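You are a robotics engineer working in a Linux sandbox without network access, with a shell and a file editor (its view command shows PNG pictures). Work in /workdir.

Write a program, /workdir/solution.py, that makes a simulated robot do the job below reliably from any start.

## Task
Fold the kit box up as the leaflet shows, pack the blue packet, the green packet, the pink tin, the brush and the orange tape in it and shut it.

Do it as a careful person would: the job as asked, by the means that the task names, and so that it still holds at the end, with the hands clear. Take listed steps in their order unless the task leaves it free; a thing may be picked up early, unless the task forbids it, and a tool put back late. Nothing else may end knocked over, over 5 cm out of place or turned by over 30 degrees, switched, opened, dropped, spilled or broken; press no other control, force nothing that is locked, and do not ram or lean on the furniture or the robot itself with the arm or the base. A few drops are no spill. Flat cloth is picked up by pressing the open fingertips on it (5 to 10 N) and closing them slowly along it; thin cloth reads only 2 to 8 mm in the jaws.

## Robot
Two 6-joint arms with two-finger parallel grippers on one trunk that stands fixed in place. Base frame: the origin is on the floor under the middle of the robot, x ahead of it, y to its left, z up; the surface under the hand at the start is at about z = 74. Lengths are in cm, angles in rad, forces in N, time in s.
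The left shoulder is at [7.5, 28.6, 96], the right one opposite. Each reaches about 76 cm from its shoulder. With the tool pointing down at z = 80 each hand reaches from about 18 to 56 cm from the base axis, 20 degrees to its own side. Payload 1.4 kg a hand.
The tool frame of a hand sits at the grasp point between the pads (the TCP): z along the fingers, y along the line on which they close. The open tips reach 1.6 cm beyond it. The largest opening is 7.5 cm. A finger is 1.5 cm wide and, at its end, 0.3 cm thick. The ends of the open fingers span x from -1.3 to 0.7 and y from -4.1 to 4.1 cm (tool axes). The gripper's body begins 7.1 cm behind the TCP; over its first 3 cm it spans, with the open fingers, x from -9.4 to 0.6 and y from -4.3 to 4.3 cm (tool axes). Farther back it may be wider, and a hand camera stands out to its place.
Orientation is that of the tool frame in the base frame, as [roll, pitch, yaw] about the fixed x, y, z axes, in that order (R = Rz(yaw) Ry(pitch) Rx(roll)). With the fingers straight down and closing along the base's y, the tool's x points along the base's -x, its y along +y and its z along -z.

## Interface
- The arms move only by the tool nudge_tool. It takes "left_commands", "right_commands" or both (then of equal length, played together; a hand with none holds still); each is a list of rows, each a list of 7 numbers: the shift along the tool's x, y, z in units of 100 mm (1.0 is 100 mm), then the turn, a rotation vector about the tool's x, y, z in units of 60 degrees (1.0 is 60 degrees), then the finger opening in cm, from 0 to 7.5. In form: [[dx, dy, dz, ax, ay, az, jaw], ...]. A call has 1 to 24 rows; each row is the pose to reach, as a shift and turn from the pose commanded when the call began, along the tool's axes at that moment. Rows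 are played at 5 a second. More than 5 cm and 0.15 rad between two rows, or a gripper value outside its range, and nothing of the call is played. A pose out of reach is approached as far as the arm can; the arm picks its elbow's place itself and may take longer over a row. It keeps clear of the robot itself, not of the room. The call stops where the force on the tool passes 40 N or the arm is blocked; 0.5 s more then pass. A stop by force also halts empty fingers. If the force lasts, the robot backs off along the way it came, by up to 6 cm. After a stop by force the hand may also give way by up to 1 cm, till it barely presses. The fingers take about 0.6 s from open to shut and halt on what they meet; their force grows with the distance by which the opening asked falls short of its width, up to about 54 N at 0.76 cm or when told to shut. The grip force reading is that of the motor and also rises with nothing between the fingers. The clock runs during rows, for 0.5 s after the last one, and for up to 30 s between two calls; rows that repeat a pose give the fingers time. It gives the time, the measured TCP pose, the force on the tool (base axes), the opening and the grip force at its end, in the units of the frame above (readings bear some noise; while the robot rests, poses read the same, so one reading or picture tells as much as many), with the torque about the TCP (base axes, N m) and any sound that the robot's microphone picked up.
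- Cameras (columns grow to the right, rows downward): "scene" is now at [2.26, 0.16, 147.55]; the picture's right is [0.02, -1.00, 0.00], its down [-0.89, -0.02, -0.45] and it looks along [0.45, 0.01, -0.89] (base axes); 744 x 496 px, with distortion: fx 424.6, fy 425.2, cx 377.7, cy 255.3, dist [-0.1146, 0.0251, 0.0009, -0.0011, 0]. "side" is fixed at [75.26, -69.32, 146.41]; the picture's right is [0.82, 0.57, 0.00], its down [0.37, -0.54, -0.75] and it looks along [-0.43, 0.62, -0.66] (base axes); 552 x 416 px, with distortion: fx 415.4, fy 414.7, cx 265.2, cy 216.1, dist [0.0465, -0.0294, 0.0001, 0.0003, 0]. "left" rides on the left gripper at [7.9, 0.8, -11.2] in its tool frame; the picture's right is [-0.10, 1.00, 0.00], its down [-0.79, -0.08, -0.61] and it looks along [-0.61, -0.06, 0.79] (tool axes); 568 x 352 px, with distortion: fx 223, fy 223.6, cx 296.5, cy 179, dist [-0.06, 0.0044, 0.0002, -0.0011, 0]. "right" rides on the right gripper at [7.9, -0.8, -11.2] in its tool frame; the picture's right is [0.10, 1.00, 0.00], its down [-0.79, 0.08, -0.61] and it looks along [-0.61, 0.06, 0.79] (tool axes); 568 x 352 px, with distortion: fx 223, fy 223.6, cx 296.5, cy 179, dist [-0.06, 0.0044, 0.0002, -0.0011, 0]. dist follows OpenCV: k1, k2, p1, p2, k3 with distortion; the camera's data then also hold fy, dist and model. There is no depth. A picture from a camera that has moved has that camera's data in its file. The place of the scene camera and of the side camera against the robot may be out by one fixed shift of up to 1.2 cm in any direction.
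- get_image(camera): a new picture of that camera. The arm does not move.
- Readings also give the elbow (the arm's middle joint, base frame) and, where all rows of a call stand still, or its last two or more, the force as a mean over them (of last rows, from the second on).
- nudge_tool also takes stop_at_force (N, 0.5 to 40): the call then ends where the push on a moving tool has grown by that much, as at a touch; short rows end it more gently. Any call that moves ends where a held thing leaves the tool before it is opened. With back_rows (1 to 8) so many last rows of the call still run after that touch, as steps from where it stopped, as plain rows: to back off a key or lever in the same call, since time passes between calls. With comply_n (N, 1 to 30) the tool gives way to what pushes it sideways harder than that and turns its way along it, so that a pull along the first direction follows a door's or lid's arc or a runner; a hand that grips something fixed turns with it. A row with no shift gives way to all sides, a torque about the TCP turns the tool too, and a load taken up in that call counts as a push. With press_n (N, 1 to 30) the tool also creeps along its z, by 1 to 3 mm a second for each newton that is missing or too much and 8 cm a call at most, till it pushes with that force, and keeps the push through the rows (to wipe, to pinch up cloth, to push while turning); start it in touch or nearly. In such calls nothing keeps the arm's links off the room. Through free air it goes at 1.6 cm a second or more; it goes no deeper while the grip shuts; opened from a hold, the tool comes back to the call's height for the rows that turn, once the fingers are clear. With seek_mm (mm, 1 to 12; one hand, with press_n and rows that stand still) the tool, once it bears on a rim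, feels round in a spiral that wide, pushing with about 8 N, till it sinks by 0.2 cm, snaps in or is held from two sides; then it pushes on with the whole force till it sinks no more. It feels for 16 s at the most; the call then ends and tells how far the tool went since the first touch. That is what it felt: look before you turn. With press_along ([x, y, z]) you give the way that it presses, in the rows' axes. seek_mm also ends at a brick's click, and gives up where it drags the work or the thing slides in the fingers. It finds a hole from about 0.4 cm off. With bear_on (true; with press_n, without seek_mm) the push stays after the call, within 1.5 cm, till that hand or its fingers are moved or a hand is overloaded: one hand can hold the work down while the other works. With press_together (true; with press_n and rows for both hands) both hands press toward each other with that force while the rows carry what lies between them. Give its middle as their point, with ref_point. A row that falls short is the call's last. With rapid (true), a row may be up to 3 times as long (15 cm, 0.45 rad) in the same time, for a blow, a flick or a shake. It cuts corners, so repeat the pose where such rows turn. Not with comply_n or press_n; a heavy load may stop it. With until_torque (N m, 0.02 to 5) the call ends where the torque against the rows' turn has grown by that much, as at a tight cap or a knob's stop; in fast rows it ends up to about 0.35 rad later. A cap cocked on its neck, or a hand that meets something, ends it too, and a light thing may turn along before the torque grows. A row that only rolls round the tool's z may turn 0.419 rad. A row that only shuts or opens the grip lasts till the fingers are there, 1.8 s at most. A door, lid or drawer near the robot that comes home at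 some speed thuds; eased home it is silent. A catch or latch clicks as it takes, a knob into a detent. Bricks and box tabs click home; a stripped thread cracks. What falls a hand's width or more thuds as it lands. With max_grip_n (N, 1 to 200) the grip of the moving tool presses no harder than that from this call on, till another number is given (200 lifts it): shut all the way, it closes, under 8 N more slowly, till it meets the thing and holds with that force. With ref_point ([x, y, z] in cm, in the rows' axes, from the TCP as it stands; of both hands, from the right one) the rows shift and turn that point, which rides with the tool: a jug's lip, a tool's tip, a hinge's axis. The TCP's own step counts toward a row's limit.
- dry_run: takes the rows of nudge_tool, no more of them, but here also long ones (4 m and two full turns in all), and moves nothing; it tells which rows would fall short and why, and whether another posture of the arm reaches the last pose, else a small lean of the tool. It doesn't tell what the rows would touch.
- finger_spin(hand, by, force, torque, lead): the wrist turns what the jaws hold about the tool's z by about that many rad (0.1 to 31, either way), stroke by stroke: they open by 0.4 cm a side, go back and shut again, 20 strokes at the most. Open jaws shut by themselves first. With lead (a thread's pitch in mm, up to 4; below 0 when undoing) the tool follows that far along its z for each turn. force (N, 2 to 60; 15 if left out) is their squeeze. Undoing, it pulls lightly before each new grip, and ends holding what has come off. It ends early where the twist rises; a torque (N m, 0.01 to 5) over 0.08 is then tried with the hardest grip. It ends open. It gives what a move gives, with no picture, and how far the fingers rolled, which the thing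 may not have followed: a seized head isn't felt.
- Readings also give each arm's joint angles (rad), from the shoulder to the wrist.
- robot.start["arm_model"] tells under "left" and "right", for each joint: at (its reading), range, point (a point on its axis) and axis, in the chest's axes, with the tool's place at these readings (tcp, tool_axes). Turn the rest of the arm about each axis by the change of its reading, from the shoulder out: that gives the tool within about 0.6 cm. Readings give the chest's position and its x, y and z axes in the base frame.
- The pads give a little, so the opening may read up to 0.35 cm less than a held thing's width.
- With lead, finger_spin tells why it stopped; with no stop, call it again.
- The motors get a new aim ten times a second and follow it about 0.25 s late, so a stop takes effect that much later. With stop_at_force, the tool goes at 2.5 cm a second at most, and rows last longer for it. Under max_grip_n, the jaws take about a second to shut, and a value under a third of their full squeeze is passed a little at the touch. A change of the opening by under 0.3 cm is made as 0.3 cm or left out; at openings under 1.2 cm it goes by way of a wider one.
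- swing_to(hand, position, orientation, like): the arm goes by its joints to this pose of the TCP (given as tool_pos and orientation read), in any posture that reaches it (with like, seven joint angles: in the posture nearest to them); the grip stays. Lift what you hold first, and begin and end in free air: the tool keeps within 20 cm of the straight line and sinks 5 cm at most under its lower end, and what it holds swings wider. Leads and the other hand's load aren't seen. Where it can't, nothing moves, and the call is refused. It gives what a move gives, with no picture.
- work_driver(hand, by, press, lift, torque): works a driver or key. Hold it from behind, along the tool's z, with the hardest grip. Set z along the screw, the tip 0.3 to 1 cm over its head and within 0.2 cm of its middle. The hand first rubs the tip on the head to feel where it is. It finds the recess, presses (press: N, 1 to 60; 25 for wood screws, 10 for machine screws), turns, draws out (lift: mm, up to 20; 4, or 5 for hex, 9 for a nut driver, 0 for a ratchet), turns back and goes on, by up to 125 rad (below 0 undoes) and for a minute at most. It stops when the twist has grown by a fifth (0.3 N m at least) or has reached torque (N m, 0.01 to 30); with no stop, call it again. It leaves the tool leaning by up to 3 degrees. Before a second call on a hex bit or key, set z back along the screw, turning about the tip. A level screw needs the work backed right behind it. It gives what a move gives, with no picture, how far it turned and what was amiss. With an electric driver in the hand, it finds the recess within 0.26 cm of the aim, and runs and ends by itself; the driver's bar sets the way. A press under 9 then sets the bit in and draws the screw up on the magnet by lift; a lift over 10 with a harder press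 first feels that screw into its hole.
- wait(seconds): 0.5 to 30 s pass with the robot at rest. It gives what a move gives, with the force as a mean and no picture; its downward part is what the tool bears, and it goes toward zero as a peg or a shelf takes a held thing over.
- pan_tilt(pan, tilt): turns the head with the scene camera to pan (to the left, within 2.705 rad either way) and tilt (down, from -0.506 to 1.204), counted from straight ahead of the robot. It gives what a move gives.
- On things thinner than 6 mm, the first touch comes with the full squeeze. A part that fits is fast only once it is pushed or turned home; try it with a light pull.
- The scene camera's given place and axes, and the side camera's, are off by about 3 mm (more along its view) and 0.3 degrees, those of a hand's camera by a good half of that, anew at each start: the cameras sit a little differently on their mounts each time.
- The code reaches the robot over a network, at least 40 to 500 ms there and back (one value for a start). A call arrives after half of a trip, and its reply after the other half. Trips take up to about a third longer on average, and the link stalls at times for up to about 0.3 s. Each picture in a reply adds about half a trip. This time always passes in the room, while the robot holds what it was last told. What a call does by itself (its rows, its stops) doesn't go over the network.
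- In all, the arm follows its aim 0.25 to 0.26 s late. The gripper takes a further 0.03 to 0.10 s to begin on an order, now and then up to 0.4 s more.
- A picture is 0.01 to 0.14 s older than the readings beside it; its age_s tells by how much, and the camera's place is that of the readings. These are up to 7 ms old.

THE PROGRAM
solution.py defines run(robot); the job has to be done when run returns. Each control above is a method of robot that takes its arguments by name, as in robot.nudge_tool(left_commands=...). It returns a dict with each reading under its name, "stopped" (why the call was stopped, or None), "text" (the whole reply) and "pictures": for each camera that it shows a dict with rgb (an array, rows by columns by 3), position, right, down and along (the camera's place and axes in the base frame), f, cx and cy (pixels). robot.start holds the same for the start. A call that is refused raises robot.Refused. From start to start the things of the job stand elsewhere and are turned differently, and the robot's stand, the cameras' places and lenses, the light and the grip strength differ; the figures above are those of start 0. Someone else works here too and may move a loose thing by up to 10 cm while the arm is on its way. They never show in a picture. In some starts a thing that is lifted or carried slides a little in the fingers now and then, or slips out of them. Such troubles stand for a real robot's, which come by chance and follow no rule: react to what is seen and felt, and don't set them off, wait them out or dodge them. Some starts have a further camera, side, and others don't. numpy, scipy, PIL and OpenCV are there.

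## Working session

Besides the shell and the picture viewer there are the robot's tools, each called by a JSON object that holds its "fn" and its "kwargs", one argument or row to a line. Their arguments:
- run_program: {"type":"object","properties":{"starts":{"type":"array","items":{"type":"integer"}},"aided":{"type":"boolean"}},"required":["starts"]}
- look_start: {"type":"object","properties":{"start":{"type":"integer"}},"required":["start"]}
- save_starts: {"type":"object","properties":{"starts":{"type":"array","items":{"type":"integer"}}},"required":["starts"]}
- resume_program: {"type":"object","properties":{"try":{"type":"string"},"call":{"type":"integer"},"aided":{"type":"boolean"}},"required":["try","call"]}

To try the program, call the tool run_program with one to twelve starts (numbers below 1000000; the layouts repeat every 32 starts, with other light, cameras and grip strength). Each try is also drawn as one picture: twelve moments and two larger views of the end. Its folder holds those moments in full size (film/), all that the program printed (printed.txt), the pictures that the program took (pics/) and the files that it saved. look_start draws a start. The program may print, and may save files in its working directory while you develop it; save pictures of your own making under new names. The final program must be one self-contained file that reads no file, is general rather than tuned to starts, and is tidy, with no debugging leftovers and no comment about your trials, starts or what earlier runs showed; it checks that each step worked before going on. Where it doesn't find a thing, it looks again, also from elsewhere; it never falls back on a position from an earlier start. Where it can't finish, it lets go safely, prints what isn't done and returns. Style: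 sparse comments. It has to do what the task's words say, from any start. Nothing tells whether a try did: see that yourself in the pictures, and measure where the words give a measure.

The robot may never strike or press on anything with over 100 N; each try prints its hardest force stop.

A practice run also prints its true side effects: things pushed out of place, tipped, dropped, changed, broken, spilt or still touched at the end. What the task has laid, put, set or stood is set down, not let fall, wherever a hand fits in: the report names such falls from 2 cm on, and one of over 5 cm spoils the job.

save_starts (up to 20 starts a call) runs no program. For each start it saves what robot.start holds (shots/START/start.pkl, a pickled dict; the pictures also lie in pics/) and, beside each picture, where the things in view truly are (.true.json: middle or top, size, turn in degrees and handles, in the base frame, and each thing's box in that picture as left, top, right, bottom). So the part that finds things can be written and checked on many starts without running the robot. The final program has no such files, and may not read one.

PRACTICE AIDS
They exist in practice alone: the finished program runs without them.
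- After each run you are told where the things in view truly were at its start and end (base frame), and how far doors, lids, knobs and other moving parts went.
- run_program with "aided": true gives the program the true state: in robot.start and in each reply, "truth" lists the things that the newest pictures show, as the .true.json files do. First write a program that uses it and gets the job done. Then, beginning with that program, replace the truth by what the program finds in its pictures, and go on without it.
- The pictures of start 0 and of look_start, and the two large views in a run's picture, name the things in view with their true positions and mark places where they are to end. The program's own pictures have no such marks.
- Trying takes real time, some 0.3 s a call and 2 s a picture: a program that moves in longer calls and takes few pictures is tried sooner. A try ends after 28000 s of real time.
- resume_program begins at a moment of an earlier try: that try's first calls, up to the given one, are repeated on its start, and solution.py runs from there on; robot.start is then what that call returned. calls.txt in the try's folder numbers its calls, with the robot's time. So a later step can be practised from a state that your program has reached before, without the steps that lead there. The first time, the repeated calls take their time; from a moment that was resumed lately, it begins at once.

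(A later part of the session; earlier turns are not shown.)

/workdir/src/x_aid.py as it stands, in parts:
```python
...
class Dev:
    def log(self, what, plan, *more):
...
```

{"fn": "run_program", "kwargs": {
  "starts": [0,1,6,13,14,15,4,29],
  "aided": true
}}

```text
start 0: the program ran to its end; ended at 1293 s after 682 calls; force stops 1, the hardest at 40 N; side effects: none; picture: runs/074_start0/film.png
truly, at the start (base frame, cm): kit box middle [44.8, -12.1, 74.1], turned 9.0 degrees; blue packet middle [28.8, -43.8, 74.9], turned 140.0 degrees; kit box inside top [44.8, -11.9, 74.3], turned 9.0 degrees; green packet middle [37.6, -42.0, 74.9], turned -88.0 degrees; pink tin middle [48.6, -38.5, 74.8], turned 44.0 degrees; brush middle [38.9, 34.0, 74.9], turned 154.0 degrees; orange tape middle [38.5, 49.4, 74.9], turned 96.0 degrees; kit box left front ear middle [34.1, -25.6, 74.1], turned to -0.0 degrees (shut 90.0, open 0.0); kit box inner wall middle [47.5, -29.3, 74.1], turned to -0.0 degrees (shut 90.0, open 0.0); kit box wall top middle [47.1, -26.5, 74.1], turned to -0.0 degrees (shut 90.0, open 0.0); kit box front wall middle [46.6, -23.6, 74.1], turned to -0.0 degrees (shut 90.0, open 0.0); kit box left lid wing middle [29.7, 9.1, 74.1], turned to 0.0 degrees (shut 90.0, open 0.0); kit box left side middle [32.3, -14.0, 74.1], turned to 0.0 degrees (shut 90.0, open 0.0); kit box left back ear middle [30.5, -2.5, 74.1], turned to 0.0 degrees (shut 90.0, open 0.0); kit box lid middle [41.3, 10.6, 74.1], turned to 0.0 degrees (shut 90.0, open 0.0); kit box back wall middle [43.0, -0.5, 74.1], turned to -0.0 degrees (shut 90.0, open 0.0)
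truly, at the end (base frame, cm): kit box middle [39.4, -5.1, 74.1], turned -5.0 degrees; blue packet middle [34.2, -1.3, 75.2], turned -94.0 degrees; kit box inside top [39.4, -4.9, 74.3], turned -5.0 degrees; green packet middle [44.5, -1.6, 75.2], turned 87.0 degrees; pink tin middle [42.3, -8.6, 75.1], turned 138.0 degrees; brush middle [39.4, -1.3, 75.2], turned 85.0 degrees; orange tape middle [34.7, -8.6, 75.2], turned -85.0 degrees; kit box left front ear middle [31.4, -13.3, 76.7], turned to 89.6 degrees (shut 90.0, open 0.0); kit box wall top middle [38.6, -13.9, 79.3], turned to 80.3 degrees (shut 90.0, open 0.0); kit box front wall middle [38.6, -14.2, 76.7], turned to 89.5 degrees (shut 90.0, open 0.0); kit box inner wall middle [38.7, -13.5, 76.9], turned to 98.8 degrees (shut 90.0, open 0.0); kit box lid flap middle [38.7, -13.1, 76.5], turned to 85.3 degrees (shut 90.0, open 0.0); kit box right front ear middle [45.9, -14.5, 76.7], turned to 89.6 degrees (shut 90.0, open 0.0); kit box left back ear middle [32.8, 4.3, 76.7], turned to 89.8 degrees (shut 90.0, open 0.0); kit box left side middle [29.2, -4.2, 76.7], turned to 89.6 degrees (shut 90.0, open 0.0); kit box left lid wing middle [29.7, -3.8, 76.9], turned to 89.8 degrees (shut 90.0, open 0.0)
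truly, parts that move: kit box left front ear turns from 90 (shut) to 0 (open) degrees: -0 at the start, -60 to 167.9 on the way, 89.6 at the end; kit box inner wall turns from 90 (shut) to 0 (open) degrees: -0 at the start, -1.4 to 107.8 on the way, 98.8 at the end; kit box wall top turns from 90 (shut) to 0 (open) degrees: -0 at the start, -0 to 91.4 on the way, 80.3 at the end; kit box front wall turns from 90 (shut) to 0 (open) degrees: -0 at the start, -0.1 to 91.1 on the way, 89.5 at the end; kit box left lid wing turns from 90 (shut) to 0 (open) degrees: 0 at the start, 0 to 172 on the way, 89.8 at the end; kit box left side turns from 90 (shut) to 0 (open) degrees: 0 at the start, 0 to 158 on the way, 89.6 at the end; kit box left back ear turns from 90 (shut) to 0 (open) degrees: 0 at the start, -68 to 168 on the way, 89.8 at the end; kit box lid turns from 90 (shut) to 0 (open) degrees: 0 at the start, -1.1 to 94.5 on the way, 94.5 at the end

start 1: the program ran to its end; ended at 1037 s after 550 calls; force stops 3, the hardest at 41 N; side effects: none; picture: runs/074_start1/film.png
truly, at the start (base frame, cm): kit box middle [44.6, -15.5, 74.1], turned 18.0 degrees; blue packet middle [29.3, -46.2, 74.9], turned 70.0 degrees; kit box inside top [44.5, -15.3, 74.3], turned 18.0 degrees; green packet middle [43.1, -52.0, 74.9], turned 75.0 degrees; pink tin middle [47.4, -41.3, 74.8], turned -176.0 degrees; brush middle [63.3, 35.3, 74.9], turned 104.0 degrees; orange tape middle [30.4, 41.8, 74.9], turned -122.0 degrees; kit box left side middle [32.5, -19.4, 74.1], turned to 0.0 degrees (shut 90.0, open 0.0); kit box left front ear middle [36.1, -30.6, 74.1], turned to -0.0 degrees (shut 90.0, open 0.0); kit box left back ear middle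 [28.9, -8.3, 74.1], turned to 0.0 degrees (shut 90.0, open 0.0); kit box front wall middle [48.2, -26.6, 74.1], turned to -0.0 degrees (shut 90.0, open 0.0); kit box wall top middle [49.1, -29.4, 74.1], turned to -0.0 degrees (shut 90.0, open 0.0); kit box inner wall middle [50.0, -32.1, 74.1], turned to -0.0 degrees (shut 90.0, open 0.0); kit box back wall middle [41.0, -4.3, 74.1], turned to -0.0 degrees (shut 90.0, open 0.0); kit box lid flap middle [34.2, 16.5, 74.1], turned to 0.0 degrees (shut 90.0, open 0.0); kit box left lid wing middle [26.3, 3.0, 74.1], turned to 0.0 degrees (shut 90.0, open 0.0)
truly, at the end (base frame, cm): kit box middle [35.4, -8.8, 74.2], turned 26.0 degrees; blue packet middle [29.3, -46.2, 74.9], turned 70.0 degrees; kit box inside top [35.3, -8.6, 74.3], turned 26.0 degrees; green packet middle [43.1, -52.0, 74.9], turned 75.0 degrees; pink tin middle [47.4, -41.3, 74.8], turned -176.0 degrees; brush middle [63.3, 35.3, 74.9], turned 104.0 degrees; orange tape middle [30.4, 41.8, 74.9], turned -122.0 degrees; kit box right lid wing middle [35.8, 17.3, 74.2], turned to 0.1 degrees (shut 90.0, open 0.0); kit box lid middle [25.4, 11.9, 74.1], turned to 0.0 degrees (shut 90.0, open 0.0); kit box lid flap middle [20.7, 21.5, 74.2], turned to 0.7 degrees (shut 90.0, open 0.0); kit box right back ear middle [38.1, 2.5, 76.8], turned to 86.5 degrees (shut 90.0, open 0.0); kit box back wall middle [30.3, 1.8, 74.2], turned to -0.0 degrees (shut 90.0, open 0.0); kit box left lid wing middle [14.7, 7.1, 74.2], turned to 0.3 degrees (shut 90.0, open 0.0); kit box left back ear middle [24.9, -4.0, 76.8], turned to 88.0 degrees (shut 90.0, open 0.0); kit box right side middle [44.6, -4.3, 76.7], turned to 88.7 degrees (shut 90.0, open 0.0); kit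 box left front ear middle [32.7, -19.9, 76.8], turned to 89.6 degrees (shut 90.0, open 0.0)
truly, parts that move: kit box left side turns from 90 (shut) to 0 (open) degrees: 0 at the start, 0 to 158.3 on the way, 88.7 at the end; kit box left front ear turns from 90 (shut) to 0 (open) degrees: -0 at the start, -60.4 to 168.3 on the way, 89.6 at the end; kit box left back ear turns from 90 (shut) to 0 (open) degrees: 0 at the start, -69.1 to 167.8 on the way, 88 at the end; kit box front wall turns from 90 (shut) to 0 (open) degrees: -0 at the start, -0.1 to 90.7 on the way, 89.5 at the end; kit box wall top turns from 90 (shut) to 0 (open) degrees: -0 at the start, -0 to 80.3 on the way, 79.7 at the end; kit box inner wall turns from 90 (shut) to 0 (open) degrees: -0 at the start, -1.4 to 110.9 on the way, 99.4 at the end; kit box back wall turns from 90 (shut) to 0 (open) degrees: -0 at the start, -2.1 to 0.7 on the way, -0 at the end; kit box lid flap turns from 90 (shut) to 0 (open) degrees: 0 at the start, 0 to 0.8 on the way, 0.7 at the end

start 6: the program ran to its end; ended at 1033 s after 528 calls; force stops 1, the hardest at 40 N; side effects: none; picture: runs/074_start6/film.png
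truly, at the start (base frame, cm): kit box middle [44.1, -13.2, 74.1], turned 11.0 degrees; blue packet middle [47.0, -42.8, 74.9], turned 25.0 degrees; kit box inside top [44.1, -13.0, 74.3], turned 11.0 degrees; green packet middle [54.1, -53.3, 74.9], turned 97.0 degrees; pink tin middle [66.6, -28.3, 74.8], turned -65.0 degrees; brush middle [40.7, 30.8, 74.9], turned 32.0 degrees; orange tape middle [44.0, 40.1, 74.9], turned -26.0 degrees; kit box left front ear middle [33.8, -27.1, 74.1], turned to -0.0 degrees (shut 90.0, open 0.0); kit box front wall middle [46.3, -24.7, 74.1], turned to -0.0 degrees (shut 90.0, open 0.0); kit box wall top middle [46.8, -27.5, 74.1], turned to -0.0 degrees (shut 90.0, open 0.0); kit box left side middle [31.6, -15.5, 74.1], turned to 0.0 degrees (shut 90.0, open 0.0); kit box left lid wing middle [28.4, 7.5, 74.1], turned to 0.0 degrees (shut 90.0, open 0.0); kit box inner wall middle [47.4, -30.3, 74.1], turned to -0.0 degrees (shut 90.0, open 0.0); kit box left back ear middle [29.5, -4.0, 74.1], turned to 0.0 degrees (shut 90.0, open 0.0); kit box lid middle [39.9, 9.4, 74.1], turned to -0.0 degrees (shut 90.0, open 0.0); kit box back wall middle [42.0, -1.6, 74.1], turned to -0.0 degrees (shut 90.0, open 0.0)
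truly, at the end (base frame, cm): kit box middle [36.5, 14.6, 74.2], turned -47.0 degrees; blue packet middle [47.0, -42.8, 74.9], turned 25.0 degrees; kit box inside top [36.6, 14.7, 74.3], turned -47.0 degrees; green packet middle [54.1, -53.3, 74.9], turned 97.0 degrees; pink tin middle [66.6, -28.3, 74.8], turned -65.0 degrees; brush middle [48.0, 46.3, 74.9], turned 20.0 degrees; orange tape middle [41.8, 44.5, 74.9], turned 19.0 degrees; kit box left side middle [29.3, 22.3, 76.7], turned to 82.2 degrees (shut 90.0, open 0.0); kit box left back ear middle [37.8, 26.4, 77.1], turned to 86.9 degrees (shut 90.0, open 0.0); kit box left lid wing middle [45.5, 39.1, 74.2], turned to 0.4 degrees (shut 90.0, open 0.0); kit box left front ear middle [20.5, 14.5, 76.6], turned to -5.6 degrees (shut 90.0, open 0.0); kit box back wall middle [45.0, 22.6, 74.2], turned to -0.1 degrees (shut 90.0, open 0.0); kit box lid middle [53.2, 30.3, 74.2], turned to 0.1 degrees (shut 90.0, open 0.0); kit box right back ear middle [48.2, 15.4, 76.9], turned to 84.7 degrees (shut 90.0, open 0.0); kit box front wall middle [27.9, 6.6, 74.2], turned to 0.1 degrees (shut 90.0, open 0.0); kit box wall top middle [25.8, 4.7, 74.3], turned to 21.6 degrees (shut 90.0, open 0.0)
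truly, parts that move: kit box left front ear turns from 90 (shut) to 0 (open) degrees: -0 at the start, -14.6 to 0.1 on the way, -5.6 at the end; kit box front wall turns from 90 (shut) to 0 (open) degrees: -0 at the start, -0.3 to 2.4 on the way, 0.1 at the end; kit box wall top turns from 90 (shut) to 0 (open) degrees: -0 at the start, -0 to 49.5 on the way, 21.6 at the end; kit box left side turns from 90 (shut) to 0 (open) degrees: 0 at the start, 0 to 144.5 on the way, 82.2 at the end; kit box left lid wing turns from 90 (shut) to 0 (open) degrees: 0 at the start, 0 to 0.4 on the way, 0.4 at the end; kit box inner wall turns from 90 (shut) to 0 (open) degrees: -0 at the start, -1.3 to 12.8 on the way, -0.5 at the end; kit box left back ear turns from 90 (shut) to 0 (open) degrees: 0 at the start, -14.6 to 168.2 on the way, 86.9 at the end; kit box lid turns from 90 (shut) to 0 (open) degrees: -0 at the start, -1.1 to 0.2 on the way, 0.1 at the end

start 13: the program ran to its end; ended at 1261 s after 749 calls; force stops 0; side effects: wj kit lid is still touched; picture: runs/074_start13/film.png
truly, at the start (base frame, cm): kit box middle [39.8, -2.5, 74.1], turned -17.0 degrees; blue packet middle [61.4, -26.0, 74.9], turned 58.0 degrees; kit box inside top [39.8, -2.3, 74.3], turned -17.0 degrees; green packet middle [34.3, -40.6, 74.9], turned -105.0 degrees; pink tin middle [43.5, -30.0, 74.8], turned 167.0 degrees; brush middle [37.7, 46.2, 74.9], turned 52.0 degrees; orange tape middle [55.7, 41.0, 74.9], turned 147.0 degrees; kit box left back ear middle [31.1, 12.4, 74.1], turned to 0.0 degrees (shut 90.0, open 0.0); kit box left lid wing middle [35.5, 23.2, 74.1], turned to 0.0 degrees (shut 90.0, open 0.0); kit box back wall middle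 [43.2, 8.7, 74.1], turned to -0.0 degrees (shut 90.0, open 0.0); kit box lid middle [46.6, 19.4, 74.1], turned to 0.0 degrees (shut 90.0, open 0.0); kit box left side middle [27.6, 1.3, 74.1], turned to 0.0 degrees (shut 90.0, open 0.0); kit box lid flap middle [49.8, 29.7, 74.1], turned to 0.0 degrees (shut 90.0, open 0.0); kit box right lid wing middle [57.8, 16.2, 74.1], turned to 0.0 degrees (shut 90.0, open 0.0); kit box right back ear middle [55.4, 4.9, 74.1], turned to 0.0 degrees (shut 90.0, open 0.0); kit box right side middle [51.9, -6.3, 74.1], turned to 0.0 degrees (shut 90.0, open 0.0)
truly, at the end (base frame, cm): kit box middle [38.1, -4.6, 74.2], turned 0.0 degrees; blue packet middle [61.4, -26.0, 74.9], turned 58.0 degrees; kit box inside top [38.1, -4.5, 74.3], turned 0.0 degrees; green packet middle [34.3, -40.6, 74.9], turned -105.0 degrees; pink tin middle [43.5, -30.0, 74.8], turned 167.0 degrees; brush middle [37.7, 46.2, 74.9], turned 52.0 degrees; orange tape middle [55.7, 41.0, 74.9], turned 147.0 degrees; kit box inner wall middle [38.1, -14.7, 79.8], turned to 72.2 degrees (shut 90.0, open 0.0); kit box lid middle [38.0, 18.3, 74.1], turned to 0.1 degrees (shut 90.0, open 0.0); kit box left lid wing middle [26.4, 18.6, 74.2], turned to 0.5 degrees (shut 90.0, open 0.0); kit box back wall middle [38.1, 7.1, 74.1], turned to -0.1 degrees (shut 90.0, open 0.0); kit box wall top middle [38.1, -17.0, 78.5], turned to 33.6 degrees (shut 90.0, open 0.0); kit box left back ear middle [30.4, 4.3, 77.1], turned to 87.5 degrees (shut 90.0, open 0.0); kit box front wall middle [38.1, -15.4, 76.2], turned to 51.8 degrees (shut 90.0, open 0.0); kit box left front ear middle [30.4, -13.6, 77.1], turned to 88.0 degrees (shut 90.0, open 0.0); kit box right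 front ear middle [45.6, -13.8, 77.0], turned to 82.7 degrees (shut 90.0, open 0.0)
truly, parts that move: kit box left back ear turns from 90 (shut) to 0 (open) degrees: 0 at the start, -15.9 to 168.1 on the way, 87.5 at the end; kit box left lid wing turns from 90 (shut) to 0 (open) degrees: 0 at the start, 0 to 0.5 on the way, 0.5 at the end; kit box back wall turns from 90 (shut) to 0 (open) degrees: -0 at the start, -4.4 to 3.4 on the way, -0.1 at the end; kit box lid turns from 90 (shut) to 0 (open) degrees: 0 at the start, -0.1 to 8.5 on the way, 0.1 at the end; kit box left side turns from 90 (shut) to 0 (open) degrees: 0 at the start, 0 to 144.9 on the way, 81.9 at the end; kit box lid flap turns from 90 (shut) to 0 (open) degrees: 0 at the start, 0 to 0 on the way, 0 at the end; kit box right lid wing turns from 90 (shut) to 0 (open) degrees: 0 at the start, 0 to 0.3 on the way, 0.3 at the end; kit box right back ear turns from 90 (shut) to 0 (open) degrees: 0 at the start, -41.4 to 158.7 on the way, 84.2 at the end

start 14: the program ran to its end; ended at 621 s after 311 calls; force stops 2, the hardest at 40 N; side effects: none; picture: runs/074_start14/film.png
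truly, at the start (base frame, cm): kit box middle [48.4, -6.0, 74.1], turned 6.0 degrees; blue packet middle [55.9, -34.0, 74.9], turned -132.0 degrees; kit box inside top [48.3, -5.8, 74.3], turned 6.0 degrees; green packet middle [46.2, -47.1, 74.9], turned -34.0 degrees; pink tin middle [68.1, -36.1, 74.8], turned 173.0 degrees; brush middle [43.4, 50.3, 74.9], turned -57.0 degrees; orange tape middle [42.3, 34.6, 74.9], turned 94.0 degrees; kit box left lid wing middle [34.4, 16.0, 74.1], turned to 0.0 degrees (shut 90.0, open 0.0); kit box left back ear middle [34.5, 4.3, 74.1], turned to 0.0 degrees (shut 90.0, open 0.0); kit box left side middle [35.7, -7.3, 74.1], turned to 0.0 degrees (shut 90.0, open 0.0); kit box lid middle [46.1, 16.8, 74.1], turned to 0.0 degrees (shut 90.0, open 0.0); kit box back wall middle [47.2, 5.6, 74.1], turned to -0.0 degrees (shut 90.0, open 0.0); kit box lid flap middle [45.0, 27.5, 74.1], turned to 0.0 degrees (shut 90.0, open 0.0); kit box left front ear middle [36.9, -19.0, 74.1], turned to -0.0 degrees (shut 90.0, open 0.0); kit box right lid wing middle [57.7, 18.3, 74.1], turned to 0.0 degrees (shut 90.0, open 0.0); kit box inner wall middle [50.1, -23.4, 74.1], turned to -0.0 degrees (shut 90.0, open 0.0)
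truly, at the end (base frame, cm): kit box middle [47.0, -4.7, 74.1], turned 38.0 degrees; blue packet middle [55.9, -34.0, 74.9], turned -132.0 degrees; kit box inside top [46.9, -4.6, 74.3], turned 38.0 degrees; green packet middle [46.2, -47.1, 74.9], turned -34.0 degrees; pink tin middle [68.1, -36.1, 74.8], turned 173.0 degrees; brush middle [43.4, 50.3, 74.9], turned -57.0 degrees; orange tape middle [42.3, 34.6, 74.9], turned 94.0 degrees; kit box right back ear middle [49.8, 12.3, 74.2], turned to 1.2 degrees (shut 90.0, open 0.0); kit box right side middle [57.0, 3.1, 74.2], turned to 0.0 degrees (shut 90.0, open 0.0); kit box back wall middle [39.8, 4.5, 74.2], turned to 0.0 degrees (shut 90.0, open 0.0); kit box right lid wing middle [41.8, 20.8, 74.2], turned to 0.2 degrees (shut 90.0, open 0.0); kit box right front ear middle [64.3, -6.1, 74.2], turned to 0.5 degrees (shut 90.0, open 0.0); kit box lid middle [32.8, 13.3, 74.2], turned to -0.0 degrees (shut 90.0, open 0.0); kit box front wall middle [54.2, -14.0, 74.2], turned to 0.2 degrees (shut 90.0, open 0.0); kit box left back ear middle [30.8, -2.6, 76.4], turned to 0.1 degrees (shut 90.0, open 0.0); kit box left side middle [38.0, -11.8, 76.4], turned to 60.5 degrees (shut 90.0, open 0.0)
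truly, parts that move: kit box left lid wing turns from 90 (shut) to 0 (open) degrees: 0 at the start, 0 to 0.1 on the way, 0.1 at the end; kit box left back ear turns from 90 (shut) to 0 (open) degrees: 0 at the start, 0 to 0.2 on the way, 0.1 at the end; kit box left side turns from 90 (shut) to 0 (open) degrees: 0 at the start, 0 to 119.1 on the way, 60.5 at the end; kit box lid turns from 90 (shut) to 0 (open) degrees: 0 at the start, -0.3 to 0.1 on the way, -0 at the end; kit box back wall turns from 90 (shut) to 0 (open) degrees: -0 at the start, -0.9 to 0.6 on the way, 0 at the end; kit box lid flap turns from 90 (shut) to 0 (open) degrees: 0 at the start, 0 to 0 on the way, 0 at the end; kit box left front ear turns from 90 (shut) to 0 (open) degrees: -0 at the start, -0 to 0.1 on the way, 0 at the end; kit box right lid wing turns from 90 (shut) to 0 (open) degrees: 0 at the start, 0 to 0.3 on the way, 0.2 at the end

start 15: the program ran to its end; ended at 1374 s after 778 calls; force stops 1, the hardest at 40 N; side effects: wj kit is still touched; picture: runs/074_start15/film.png
truly, at the start (base frame, cm): kit box middle [42.2, -1.2, 74.1], turned -21.0 degrees; blue packet middle [33.6, -26.2, 74.9], turned 51.0 degrees; kit box inside top [42.3, -1.1, 74.3], turned -21.0 degrees; green packet middle [45.7, -33.4, 74.9], turned 141.0 degrees; pink tin middle [54.9, -23.4, 74.8], turned -99.0 degrees; brush middle [40.7, 37.8, 74.9], turned -4.0 degrees; orange tape middle [50.8, 57.0, 74.9], turned 40.0 degrees; kit box left front ear middle [26.1, -7.5, 74.1], turned to -0.0 degrees (shut 90.0, open 0.0); kit box wall top middle [36.9, -14.8, 74.1], turned to -0.0 degrees (shut 90.0, open 0.0); kit box front wall middle [37.9, -12.2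, 74.1], turned to -0.0 degrees (shut 90.0, open 0.0); kit box inner wall middle [35.8, -17.5, 74.1], turned to -0.0 degrees (shut 90.0, open 0.0); kit box left side middle [30.4, 3.4, 74.1], turned to 0.0 degrees (shut 90.0, open 0.0); kit box left back ear middle [34.7, 14.3, 74.1], turned to 0.0 degrees (shut 90.0, open 0.0); kit box right front ear middle [49.7, -16.8, 74.1], turned to -0.0 degrees (shut 90.0, open 0.0); kit box left lid wing middle [39.9, 24.7, 74.1], turned to 0.0 degrees (shut 90.0, open 0.0); kit box right side middle [54.1, -5.9, 74.1], turned to 0.0 degrees (shut 90.0, open 0.0)
truly, at the end (base frame, cm): kit box middle [40.1, 0.6, 74.1], turned 26.0 degrees; blue packet middle [33.7, -26.2, 74.9], turned 50.0 degrees; kit box inside top [40.1, 0.8, 74.3], turned 26.0 degrees; green packet middle [45.7, -33.4, 74.9], turned 141.0 degrees; pink tin middle [54.9, -23.4, 74.8], turned -99.0 degrees; brush middle [40.7, 38.3, 74.9], turned 2.0 degrees; orange tape middle [50.8, 57.0, 74.9], turned 40.0 degrees; kit box back wall middle [35.1, 11.2, 74.2], turned to 0.3 degrees (shut 90.0, open 0.0); kit box inner wall middle [44.5, -8.5, 79.8], turned to 72.5 degrees (shut 90.0, open 0.0); kit box left back ear middle [29.4, 5.4, 77.0], turned to 87.5 degrees (shut 90.0, open 0.0); kit box right back ear middle [42.9, 12.2, 76.9], turned to 81.9 degrees (shut 90.0, open 0.0); kit box wall top middle [45.5, -10.5, 78.5], turned to 33.7 degrees (shut 90.0, open 0.0); kit box front wall middle [44.8, -9.1, 76.2], turned to 51.5 degrees (shut 90.0, open 0.0); kit box left front ear middle [37.2, -10.7, 77.1], turned to 88.0 degrees (shut 90.0, open 0.0); kit box left side middle [30.7, -3.9, 76.7], turned to 82.3 degrees (shut 90.0, open 0.0);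 kit box right front ear middle [50.8, -4.4, 76.9], turned to 83.9 degrees (shut 90.0, open 0.0)
truly, parts that move: kit box left front ear turns from 90 (shut) to 0 (open) degrees: -0 at the start, -16.2 to 167.4 on the way, 88 at the end; kit box wall top turns from 90 (shut) to 0 (open) degrees: -0 at the start, -0 to 60.7 on the way, 33.7 at the end; kit box front wall turns from 90 (shut) to 0 (open) degrees: -0 at the start, -2 to 91.9 on the way, 51.5 at the end; kit box inner wall turns from 90 (shut) to 0 (open) degrees: -0 at the start, -0.1 to 124.3 on the way, 72.5 at the end; kit box left side turns from 90 (shut) to 0 (open) degrees: 0 at the start, 0 to 145.1 on the way, 82.3 at the end; kit box left back ear turns from 90 (shut) to 0 (open) degrees: 0 at the start, -16.3 to 168.9 on the way, 87.5 at the end; kit box right front ear turns from 90 (shut) to 0 (open) degrees: -0 at the start, -46.7 to 143.9 on the way, 83.9 at the end; kit box left lid wing turns from 90 (shut) to 0 (open) degrees: 0 at the start, 0 to 0.7 on the way, 0.3 at the end

start 4: the program ran to its end; ended at 452 s after 260 calls; force stops 3, the hardest at 40 N; side effects: none; picture: runs/074_start4/film.png
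truly, at the start (base frame, cm): kit box middle [47.6, -4.0, 74.1], turned 2.0 degrees; blue packet middle [66.5, -30.0, 74.9], turned -73.0 degrees; kit box inside top [47.6, -3.8, 74.3], turned 2.0 degrees; green packet middle [56.8, -35.4, 74.9], turned 11.0 degrees; pink tin middle [48.4, -46.1, 74.8], turned 81.0 degrees; brush middle [48.3, 37.9, 74.9], turned 5.0 degrees; orange tape middle [63.0, 34.1, 74.9], turned -2.0 degrees; kit box lid flap middle [46.7, 29.7, 74.1], turned to 0.0 degrees (shut 90.0, open 0.0); kit box left lid wing middle [35.3, 18.9, 74.1], turned to 0.0 degrees (shut 90.0, open 0.0); kit box lid middle [47.0, 18.9, 74.1], turned to 0.0 degrees (shut 90.0, open 0.0); kit box left front ear middle [35.3, -16.1, 74.1], turned to -0.0 degrees (shut 90.0, open 0.0); kit box inner wall middle [48.1, -21.5, 74.1], turned to -0.0 degrees (shut 90.0, open 0.0); kit box right lid wing middle [58.7, 19.6, 74.1], turned to 0.0 degrees (shut 90.0, open 0.0); kit box wall top middle [48.0, -18.6, 74.1], turned to -0.0 degrees (shut 90.0, open 0.0)
truly, at the end (base frame, cm): kit box middle [41.6, -5.2, 74.1], turned 29.0 degrees; blue packet middle [66.5, -30.0, 74.9], turned -73.0 degrees; kit box inside top [41.5, -5.1, 74.3], turned 29.0 degrees; green packet middle [56.8, -35.4, 74.9], turned 11.0 degrees; pink tin middle [48.4, -46.1, 74.8], turned 81.0 degrees; brush middle [48.3, 37.9, 74.9], turned 5.0 degrees; orange tape middle [63.0, 34.1, 74.9], turned -2.0 degrees; kit box lid flap middle [25.4, 24.3, 74.2], turned to 0.0 degrees (shut 90.0, open 0.0); kit box left front ear middle [37.2, -21.0, 76.4], turned to -0.1 degrees (shut 90.0, open 0.0); kit box lid middle [30.6, 14.9, 74.1], turned to 0.0 degrees (shut 90.0, open 0.0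); kit box right lid wing middle [40.7, 20.8, 74.2], turned to 0.2 degrees (shut 90.0, open 0.0); kit box left side middle [31.6, -10.7, 76.4], turned to 59.8 degrees (shut 90.0, open 0.0); kit box left lid wing middle [20.2, 9.5, 74.2], turned to 0.1 degrees (shut 90.0, open 0.0); kit box inner wall middle [50.0, -20.6, 74.2], turned to -0.1 degrees (shut 90.0, open 0.0); kit box wall top middle [48.6, -18.1, 74.2], turned to -0.1 degrees (shut 90.0, open 0.0); kit box front wall middle [47.2, -15.5, 74.2], turned to 0.4 degrees (shut 90.0, open 0.0)
truly, parts that move: kit box lid flap turns from 90 (shut) to 0 (open) degrees: 0 at the start, 0 to 0 on the way, 0 at the end; kit box left lid wing turns from 90 (shut) to 0 (open) degrees: 0 at the start, 0 to 0.1 on the way, 0.1 at the end; kit box lid turns from 90 (shut) to 0 (open) degrees: 0 at the start, -0.3 to 0.1 on the way, 0 at the end; kit box left front ear turns from 90 (shut) to 0 (open) degrees: -0 at the start, -1.3 to 0.5 on the way, -0.1 at the end; kit box inner wall turns from 90 (shut) to 0 (open) degrees: -0 at the start, -0.1 to -0 on the way, -0.1 at the end; kit box right lid wing turns from 90 (shut) to 0 (open) degrees: 0 at the start, 0 to 0.2 on the way, 0.2 at the end; kit box wall top turns from 90 (shut) to 0 (open) degrees: -0 at the start, -0.1 to -0 on the way, -0.1 at the end; kit box front wall turns from 90 (shut) to 0 (open) degrees: -0 at the start, -0 to 0.6 on the way, 0.4 at the end

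start 29: the program ran to its end; ended at 1433 s after 810 calls; force stops 2, the hardest at 40 N; side effects: wj kit is still touched; picture: runs/074_start29/film.png
truly, at the start (base frame, cm): kit box middle [52.3, -10.4, 74.1], turned 14.0 degrees; blue packet middle [49.1, -47.2, 74.9], turned 163.0 degrees; kit box inside top [52.3, -10.2, 74.3], turned 14.0 degrees; green packet middle [52.8, -37.2, 74.9], turned 50.0 degrees; pink tin middle [66.1, -37.0, 74.8], turned -148.0 degrees; brush middle [41.4, 41.9, 74.9], turned 26.0 degrees; orange tape middle [50.4, 33.9, 74.9], turned -16.0 degrees; kit box lid flap middle [44.1, 22.3, 74.1], turned to 0.0 degrees (shut 90.0, open 0.0); kit box left front ear middle [42.8, -24.9, 74.1], turned to -0.0 degrees (shut 90.0, open 0.0); kit box lid middle [46.7, 11.8, 74.1], turned to 0.0 degrees (shut 90.0, open 0.0); kit box left lid wing middle [35.3, 9.3, 74.1], turned to 0.0 degrees (shut 90.0, open 0.0); kit box right lid wing middle [58.0, 15.0, 74.1], turned to 0.0 degrees (shut 90.0, open 0.0)
truly, at the end (base frame, cm): kit box middle [43.6, -9.8, 74.1], turned 9.0 degrees; blue packet middle [49.1, -47.2, 74.9], turned 163.0 degrees; kit box inside top [43.6, -9.6, 74.3], turned 9.0 degrees; green packet middle [52.8, -37.2, 74.9], turned 50.0 degrees; pink tin middle [66.1, -37.0, 74.8], turned -148.0 degrees; brush middle [41.4, 41.9, 74.9], turned 26.0 degrees; orange tape middle [50.4, 33.9, 74.9], turned -16.0 degrees; kit box back wall middle [41.8, 1.8, 74.2], turned to 0.3 degrees (shut 90.0, open 0.0); kit box inner wall middle [45.2, -19.7, 79.8], turned to 72.8 degrees (shut 90.0, open 0.0); kit box left back ear middle [34.6, -2.1, 77.1], turned to 86.0 degrees (shut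 90.0, open 0.0); kit box wall top middle [45.6, -22.0, 78.5], turned to 33.8 degrees (shut 90.0, open 0.0); kit box right back ear middle [49.7, 0.6, 77.0], turned to 79.8 degrees (shut 90.0, open 0.0); kit box front wall middle [45.3, -20.4, 76.2], turned to 51.7 degrees (shut 90.0, open 0.0); kit box left front ear middle [37.5, -19.8, 77.1], turned to 88.1 degrees (shut 90.0, open 0.0); kit box left side middle [33.2, -11.5, 76.7], turned to 81.4 degrees (shut 90.0, open 0.0); kit box right front ear middle [52.5, -17.7, 77.0], turned to 82.3 degrees (shut 90.0, open 0.0)
truly, parts that move: kit box lid flap turns from 90 (shut) to 0 (open) degrees: 0 at the start, 0 to 0.2 on the way, 0.1 at the end; kit box left front ear turns from 90 (shut) to 0 (open) degrees: -0 at the start, -41.5 to 167.7 on the way, 88.1 at the end; kit box lid turns from 90 (shut) to 0 (open) degrees: 0 at the start, -0.4 to 6.8 on the way, -0.1 at the end; kit box left lid wing turns from 90 (shut) to 0 (open) degrees: 0 at the start, 0 to 0.1 on the way, 0 at the end; kit box right lid wing turns from 90 (shut) to 0 (open) degrees: 0 at the start, 0 to 0.6 on the way, 0.3 at the end; kit box left side turns from 90 (shut) to 0 (open) degrees: 0 at the start, 0 to 151.4 on the way, 81.4 at the end; kit box inner wall turns from 90 (shut) to 0 (open) degrees: -0 at the start, -1.3 to 123 on the way, 72.8 at the end; kit box back wall turns from 90 (shut) to 0 (open) degrees: -0 at the start, -2.5 to 2.8 on the way, 0.3 at the end
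```

```bash
cd /workdir; cat > /tmp/lg.sh <<'EOF'
#!/bin/bash
grep -v '^    [0-9]* stopped' runs/$1/log.txt | sed -e 's/ (the readings are from after the stop); the commanded pose is now the measured one//; s/; the commanded pose is now the measured one//; s/the force on the tool passed its limit at//; s/  */ /g; s/\[ /[/g; s/\. / /g' | cut -c1-${2:-170}
EOF
chmod +x /tmp/lg.sh; /tmp/lg.sh 074_start14; echo; /tmp/lg.sh 074_start4 | head -40
```

```text
42 72s cal None [35 106.2 -56.8 60.5] [78.7 7.2 -7.1] {'blue ': 0.7, 'green': 0.6, 'pink ': 1.1, 'orang': 0.9, 'brush': 1.1} | [48 -6 6.] [-0.7 0.5 0 ] 
checkpoint cal call 43
56 100s slide l m3.2 [47.7 -5.5 0.1] [49.7 -5.5 0.1] | [49 -5 6.] [-0.7 0.5 1 ] 
folding the side-: the right arm stopped in row 10 (right hand): the held thing left the tool
71 133s review None | [49 -5 6.] [-0.6 0.5 0.8] s- 2/6
folding the side-: the right arm stopped in row 4 (right hand): the held thing left the tool
86 165s review None | [49 -5 5.] [-0.6 0.5 0.4] s- 16/18
folding the side-: the right arm stopped in row 3 (right hand): 40 N
99 192s review None | [48 -5 5.] [-0.6 0.4 0.9] 
111 213s slide l m2.7 [48.3 -5.5 0.1] [50.3 -5.5 0.1] | [50 -5 5.] [-0.6 0.6 0.7] 
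123 237s pinch l m1.1 side- [26.] [4.6 23.4 3.1 23.3] | [50 -5 5.] [-0.6 0.5 0.1] s- 27/30
134 259s roll l m1.9 side- [120.] 0.21 | [51 -5 5.] [-0.7 0.4 0.2] s- 61/61
146 286s slide r m5.0 [50.7 -4.8 0.1] [44.7 -4.8 0.5] | [45 -5 29.] [-0.6 0.5 0.6] 
159 316s pinch l m0.8 side+ [42.] [4.7 11.1 3.6 0.1] | [44 -5 29.] [-0.6 0.5 0.8] 
folding the side+: the left arm stopped in row 3 (left hand): the arm was blocked (hand on something outside)
172 341s review None | [44 -5 29.] [-0.6 0.4 0 ] 
folding the side+: the left arm stopped in row 3 (left hand): the arm was blocked (hand on something outside)
 180 left hand out of reach, approached as far as the arm can: row 1 (row 1: the arm can't take that pose from this posture; short by 0.0 cm and 0.07 rad)
187 373s review None | [44 -6 29.] [-0.6 0.5 0.9] 
199 397s pinch l m0.8 side+ [42.] [4.6 7.8 3.7 0 ] | [43 -6 29.] [-0.7 0.5 0.3] 
211 418s pinch l m0.2 side+ [42.] [4.6 7.4 3.6 0.1] | [43 -6 29.] [-0.6 0.4 0.3] 
223 440s pinch l m0.6 side+ [37.] [4.8 4.7 3.7 0 ] | [43 -6 30.] [-0.6 0.5 0.8] 
folding the side+: the left arm stopped in row 5 (left hand): 40 N
237 466s review None | [42 -6 30.] [-0.6 0.4 0.7] 
249 490s pinch l m0.8 side+ [42.] [4.6 8.2 3.7 0 ] | [42 -6 30.] [-0.7 0.5 -0.1] 
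260 517s slide r m6.2 [41.8 -6.3 0.5] [47.8 -3.3 0.7] | [48 -4 38.] [-0.6 0.5 0.7] 
274 549s pinch l m0.8 side+ [42.] [4.7 8.8 3.7 0.1] | [47 -4 38.] [-0.7 0.6 0.1] 
folding the side+: the left arm stopped in row 3 (left hand): the arm was blocked (hand on something outside)
287 574s review None | [47 -4 38.] [-0.6 0.5 0.1] 
299 598s pinch l m1.3 side+ [42.] [4.7 9.7 3.7 0.2] | [46 -4 39.] [-0.7 0.5 0.6] 
311 620s pinch l m0.4 side+ [42.] [4.8 4.8 3.6 0.1] | [46 -4 39.] [-0.7 0.5 0.5] 
Traceback (most recent call last):
 File "solution.py", line 2271, in run
 try: f()
 ~^^
 File "solution.py", line 1868, in sides
 self.fold(name)
 ~~~~~~~~~^^^^^^
 File "solution.py", line 1722, in fold
 self.persist('folding the ' + name, lambda: self.box.angle[name] > enough, step, 12, [name])
 ~~~~~~~~~~~~^^^^^^^^^^^^^^^^^^^^^^^^^^^^^^^^^^^^^^^^^^^^^^^^^^^^^^^^^^^^^^^^^^^^^^^^^^^^^^^^
 File "solution.py", line 1712, in persist
 raise Trouble(what + ' is not done')
<run_path>.Trouble: folding the side+ is not done


42 58s cal None [35 105 -56.2 59.2] [80.5 1.2 -7.1] {'blue ': 0.9, 'green': 0.6, 'pink ': 0.7, 'orang': 1.0, 'brush': 0.9} | [48 -4 1.] [0.7 -0.1 -1.1] 
checkpoint cal call 43
53 78s slide l m3.3 [48.3 -4.1 0 ] [50.3 -4.1 0 ] | [50 -4 1.] [0.8 -0.2 -0.9] 
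folding the side-: the right arm stopped in row 4 (right hand): the held thing left the tool
69 111s review None | [50 -4 1.] [0.7 -0.2 -0.9] s- 9/12
81 130s pinch r m0.6 side- [32.] [5.5 18.3 3.5 20.9] | [50 -4 2.] [0.7 -0.1 -0.1] s- 26/27
92 148s roll r m2.5 side- [120.] 0.22 | [50 -4 4.] [0.6 -0.2 -0.4] s- 62/61
104 173s slide r m4.9 [50.4 -4 0.1] [44.4 -4 0.5] | [45 -4 27.] [0.7 -0.1 -0.2] 
117 200s pinch l m0.8 side+ [42.] [5.1 9.7 3.7 0.1] | [45 -4 27.] [0.9 -0.2 -0.1] 
folding the side+: the left arm stopped in row 3 (left hand): the arm was blocked (hand on something outside)
130 221s review None | [45 -4 28.] [0.7 -0.1 -0.1] 
folding the side+: the left arm stopped in row 3 (left hand): the arm was blocked (hand on something outside)
143 245s review None | [44 -5 28.] [0.7 -0.1 -0.9] 
155 266s pinch l m0.8 side+ [42.] [4.9 10.4 3.7 0 ] | [44 -5 28.] [0.9 -0.2 -0.9] 
folding the side+: the left arm stopped in row 3 (left hand): 40 N
168 287s review None | [44 -5 29.] [0.7 -0.1 -0.4] 
180 308s pinch l m1.3 side+ [42.] [4.8 14.4 3.6 0 ] | [44 -5 28.] [0.9 -0.2 -0.6] 
folding the side+: the left arm stopped in row 3 (left hand): the arm was blocked (hand on something outside)
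193 329s review None | [43 -5 28.] [0.7 -0.1 0 ] 
folding the side+: the left arm stopped in row 11 (left hand): the arm was blocked (hand on something outside)
207 356s review None | [43 -5 28.] [0.7 -0 -0.6] 
219 377s pinch l m0.2 side+ [42.] [4.6 8 3.7 0 ] | [43 -5 28.] [0.9 -0.2 -0.6] 
folding the side+: the left arm stopped in row 3 (left hand): the arm was blocked (hand on something outside)
232 399s review None | [43 -5 28.] [0.7 -0.1 -0.8] 
folding the side+: the left arm stopped in row 8 (left hand): 40 N
246 425s review None | [42 -5 28.] [0.7 -0.1 -0.7] 
folding the side+: the left arm stopped in row 8 (left hand): 40 N
260 451s review None | [42 -5 28.] [0.7 -0.1 -0.8] 
Traceback (most recent call last):
 File "solution.py", line 2271, in run
 try: f()
 ~^^
 File "solution.py", line 1868, in sides
 self.fold(name)
 ~~~~~~~~~^^^^^^
 File "solution.py", line 1722, in fold
 self.persist('folding the ' + name, lambda: self.box.angle[name] > enough, step, 12, [name])
 ~~~~~~~~~~~~^^^^^^^^^^^^^^^^^^^^^^^^^^^^^^^^^^^^^^^^^^^^^^^^^^^^^^^^^^^^^^^^^^^^^^^^^^^^^^^^
 File "solution.py", line 1712, in persist
 raise Trouble(what + ' is not done')
```

```bash
cd /workdir; for s in 13 15 29; do echo "-- $s"; /tmp/lg.sh 074_start$s | grep -E 'inner|raise|tuck|top |stroke' | head -12; done
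```

```text
-- 13
147 225s pinch r m1.3 inner [42.] [6.2 3 5.5 0.1] | [39 -2 -18.] [-0.3 0.3 -0.3] top 10/12 inn 11/11
159 241s pinch r m1.3 inner [42.] [6.1 4.3 5.3 0.1] | [39 -2 -18.] [-0.4 0.2 0.1] top 17/18 inn 18/17
299 515s raise r m2.3 | [38 -4 1.] [-0.5 0.2 -0 ] fro 47/45 top 15/22 inn 21/24 s+ 76~84 s- 87/82
308 530s tuck r m5.1 -0.41 [-0.1 -8.4 2.7] 1.75 38.9 | [38 -4 1.] [-0.4 0.2 0 ] fro 44/89 top 14/42 inn 27/156 fe+ 78/90
309 533s rock r m5.1 0.8 | [38 -4 1.] [-0.3 0.2 0 ] top 14/56 inn 27/179
314 540s stroke r m5.1 9 0.97 [-0.1 -8.8 0.2] [-0.1 -0.3 -9.7] | [38 -4 1.] [-0.3 0.2 0 ] top 14/58
319 550s stroke r m5.1 12 1.01 [-0.1 -8.7 -0.1] [0 -0.5 -11.7] | [38 -4 1.] [-0.3 0.3 0 ] 
324 559s stroke r m5.1 7 0.86 [-0.1 -8.8 -0.1] [-0.2 -0.5 -5.6] | [38 -4 1.] [-0.3 0.3 0 ] 
329 569s stroke r m5.1 12 1.12 [-0 -8.7 -0.1] [-0.1 -0.4 -11.9] | [38 -4 1.] [-0.3 0.3 0 ] 
334 575s tucked r m5.1 False False | [38 -4 1.] [-0.4 0.3 -0.4] fro 47/52 top 56/32 inn 107/103 s+ 80~84 fe+ 78/82
344 590s tuck r m6.0 -0.66 [-0 -9 1.3] 0.82 57.8 | [38 -4 1.] [-0.4 0.3 -0.4] fro 48/91 top 54/57 inn 105/179 fe+ 78/90
349 598s stroke r m6.0 9 0.87 [-0.1 -8.8 1.2] [0.1 -0.2 -14.7] | [38 -4 1.] [-0.4 0.3 -0.4] 
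-- 15
lifting the inner wall: the right arm stopped in row 13 (right hand): the held thing left the tool
159 255s review None | [41 -0 -22.] [0.5 0.6 0.1] top 0/9 inn 0/9
172 277s pinch l m0.5 inner [42.] [6.1 4.3 5.4 0.1] | [41 -1 -22.] [0.5 0.5 0.2] top 17/19 inn 20/20
322 576s raise r m2.6 | [40 3 27.] [0.5 0.6 0.4] fro 45/45 top 19/22 inn 27/26 s+ 80~86 fe+ 77~77
331 592s tuck r m3.4 -0.63 [-0.3 -8.2 4 ] 2.07 46.1 | [40 3 27.] [0.5 0.7 0.4] fro 45/89 top 16/30 inn 26/142 fe+ 77/90
332 596s rock r m3.4 0.9 | [40 3 27.] [0.5 0.7 0.4] top 16/50 inn 26/174
337 604s stroke r m3.4 9 1.23 [-0.4 -8.5 0.7] [-0.8 -1.4 -11.6] | [40 3 27.] [0.5 0.7 0.4] top 16/54
351 627s review None | [39 3 28.] [0.5 0.6 0.5] fro 41/51 top 70/28 inn 107/99 s+ 84/86 fe+ 76/84
366 654s tuck r m1.2 -0.94 [-0.3 -8.9 0.6] 0.9 49.7 | [40 3 28.] [0.6 0.7 0.7] fro 43/90 top 69/58 inn 105/179 fe+ 80/90 s- 83/88
371 663s stroke r m1.2 9 0.98 [-0.3 -8.8 0.8] [-0.6 -0.8 -13.4] | [40 3 28.] [0.5 0.7 0.7] 
376 673s stroke r m1.2 12 0.92 [-0.3 -8.8 1 ] [-0.6 -0.9 -17.7] | [40 3 28.] [0.5 0.7 0.7] 
381 682s stroke r m1.2 7 0.9 [-0.3 -8.9 1.3] [-0.2 -0.3 -11.5] | [40 3 28.] [0.5 0.8 0.7] 
-- 29
222 372s pinch r m1.3 inner [42.] [6.1 2.7 5.4 1.4] | [45 -8 35.] [0.2 0.8 0.5] top 13/12 inn 14/11
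359 657s raise r m2.8 | [44 -9 11.] [0.2 0.7 0.7] fro 43/41 top 16/24 inn 24/25
368 674s tuck r m2.0 -0.38 [-0.3 -8.2 3.4] 2.02 43.1 | [44 -9 11.] [0.2 0.7 0.7] fro 43/89 top 14/38 inn 24/150 s+ 79~84 fe+ 79/90
369 676s rock r m2.0 0.79 | [44 -9 11.] [0.3 0.7 0.7] top 14/56 inn 24/179
374 686s stroke r m2.0 9 1.12 [-0.5 -8.6 0.7] [-0.6 -0.5 -11.3] | [44 -9 11.] [0.3 0.7 1.7] 
379 695s stroke r m2.0 12 1.12 [-0.5 -8.6 0.7] [-1.2 -0.5 -16.1] | [44 -9 11.] [0.3 0.7 1.7] 
384 704s stroke r m2.0 7 0.94 [-0.5 -8.7 0.6] [-0.4 -0.4 -8.5] | [44 -9 11.] [0.3 0.7 1.7] top 14/59
389 713s stroke r m2.0 12 1.01 [-0.6 -8.6 0.7] [-1 -0.5 -15.8] | [44 -9 11.] [0.3 0.7 1.7] 
394 719s tucked r m2.0 False False | [44 -10 10.] [0.2 0.6 1.4] fro 46/52 top 56/32 inn 108/104 fe+ 79/82
404 736s tuck r m5.0 -0.52 [-0.3 -9 1 ] 0.83 52.5 | [44 -9 10.] [0.3 0.8 0.5] fro 51/90 top 39/58 inn 100/179 fe+ 79/90
409 745s stroke r m5.0 9 0.9 [-0.4 -8.9 0.7] [-1 -0 -12.1] | [44 -9 10.] [0.3 0.8 1.5] 
414 754s stroke r m5.0 12 0.9 [-0.4 -8.9 0.8] [-1.4 -0.2 -16.2] | [44 -9 10.] [0.3 0.8 1.5] 
```

```bash
cd /workdir; for s in 0 1; do echo "-- $s"; /tmp/lg.sh 074_start$s | grep -E ' inner|raise|tuck|top |stroke|rock' | head -14; done; /tmp/lg.sh 074_start1 | sed -n '/checkpoint front/,$p' | head -30
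```

```text
-- 0
179 320s pinch r m0.8 inner [42.] [6.1 2.6 5.4 0 ] | [36 -11 14.] [-0.5 0.3 0.6] 
191 338s pinch r m1.4 inner [42.] [6 1.2 5.4 0.1] | [36 -11 13.] [-0.5 0.3 0.2] top 9/10 inn 9/8 s+ 79/80
203 356s pinch r m1.4 inner [42.] [5.9 1.4 5.4 0 ] | [36 -11 13.] [-0.6 0.3 0.4] top 15/15 inn 15/14
368 704s raise r m3.3 | [37 -8 12.] [-0.5 0.3 0.3] fro 43/43 top 16/20 inn 24/22 fe+ 83/91
378 722s tuck r m5.1 -0.08 [-0.3 -8.1 1.7] 2.07 49.1 | [37 -8 12.] [-0.5 0.3 0.4] fro 44/89 top 14/91 inn 23/162
379 724s rock r m5.1 0.85 | [37 -8 12.] [-0.5 0.3 0.4] top 14/73 inn 23/180
384 733s stroke r m5.1 9 0.92 [-0.1 -8.7 3.1] [1.1 0.2 -23.9] | [37 -8 12.] [-0.5 0.3 0.4] top 14/80
389 738s tucked r m5.1 True True | [37 -8 12.] [-0.5 0.3 0.3] fro 89/90 top 76/80 inn 176/179 s+ 89~86 s- 89~85
404 766s pinch l m0.8 wing+ [42.] [4.1 15.3 3 0.1] | [37 -8 12.] [-0.6 0.2 0.4] top 80~80 s+ 90/89 fe+ 90~90 w+ 12/12 s- 90~89
-- 1
199 360s pinch r m0.8 inner [42.] [6.2 8.1 5.3 0 ] | [37 -11 17.] [0.9 -0.5 0.2] top 6/6 inn 6/5
211 378s pinch r m0.8 inner [42.] [6 3.6 5.4 0 ] | [37 -11 17.] [0.9 -0.5 0.2] top 13/13 inn 13/12
379 748s raise r m3.2 | [38 -7 12.] [0.8 -0.6 -0.2] fro 44/43 top 14/19 inn 20/21
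389 766s tuck r m5.1 -0.11 [-0.2 -8.8 1.6] 0.84 44.0 | [38 -7 12.] [0.9 -0.5 -0.1] fro 44/90 top 12/71 inn 20/180 fe+ 85/90
394 775s stroke r m5.1 9 0.95 [-0 -8.8 2.6] [-0.5 0.7 -19.8] | [38 -7 12.] [0.9 -0.5 -0.1] top 12/80
399 780s tucked r m5.1 True True | [38 -7 12.] [0.9 -0.5 -0.2] fro 89/90 top 76/80 inn 176/179 s+ 88~86 fe+ 94/90
 raise Trouble(what + ' is not done')
checkpoint front call 401
414 809s pinch l m0.8 wing+ [42.] [4.2 18.7 3 0 ] | [38 -8 13.] [0.7 -0.5 0.2] s+ 90/89 fe+ 90~90 s- 90/89
427 836s pinch l m0.7 wing+ [42.] [4.2 12.9 3 0.1] | [38 -8 15.] [0.8 -0.5 -0.3] 
440 863s pinch l m1.4 wing+ [42.] [4.3 7.4 3 0.1] | [37 -8 16.] [0.7 -0.5 0.3] 
452 881s pinch l m0.8 wing+ [42.] [4.2 18.7 3 0.1] | [37 -8 18.] [0.8 -0.5 -0.5] w+ 4/0
464 900s pinch l m0.8 wing+ [42.] [4.1 12.1 3 0.1] | [37 -8 19.] [0.8 -0.6 -0.3] 
folding the wing+: the left arm stopped in row 3 (left hand): 40 N
477 921s review None | [37 -8 19.] [0.8 -0.6 -0.5] 
489 941s pinch l m0.6 wing+ [37.] [3.9 6.8 3 0 ] | [37 -9 21.] [0.8 -0.5 -0.4] 
501 958s pinch l m0.6 wing+ [37.] [4.2 11.7 3 0.1] | [37 -9 22.] [0.8 -0.5 -0.1] 
513 977s pinch l m0.8 wing+ [42.] [3.9 6.6 3 0 ] | [36 -9 23.] [0.8 -0.5 -0.1] 
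525 995s pinch l m1.4 wing+ [42.] [4 7 3 0.] | [36 -9 24.] [0.8 -0.6 -0.2] 
folding the wing+: the left arm stopped in row 3 (left hand): 40 N
538 1016s review None | [36 -9 24.] [0.9 -0.5 -0.5] 
550 1036s pinch l m0.6 wing+ [37.] [4 8.8 2.9 0.2] | [36 -9 26.] [0.8 -0.5 -0.4] 
Traceback (most recent call last):
 File "solution.py", line 2271, in run
 try: f()
 ~^^
 File "solution.py", line 1885, in flaps
 self.fold(name)
 ~~~~~~~~~^^^^^^
 File "solution.py", line 1722, in fold
 self.persist('folding the ' + name, lambda: self.box.angle[name] > enough, step, 12, [name])
 ~~~~~~~~~~~~^^^^^^^^^^^^^^^^^^^^^^^^^^^^^^^^^^^^^^^^^^^^^^^^^^^^^^^^^^^^^^^^^^^^^^^^^^^^^^^^
 File "solution.py", line 1712, in persist
 raise Trouble(what + ' is not done')
<run_path>.Trouble: folding the wing+ is not done
```

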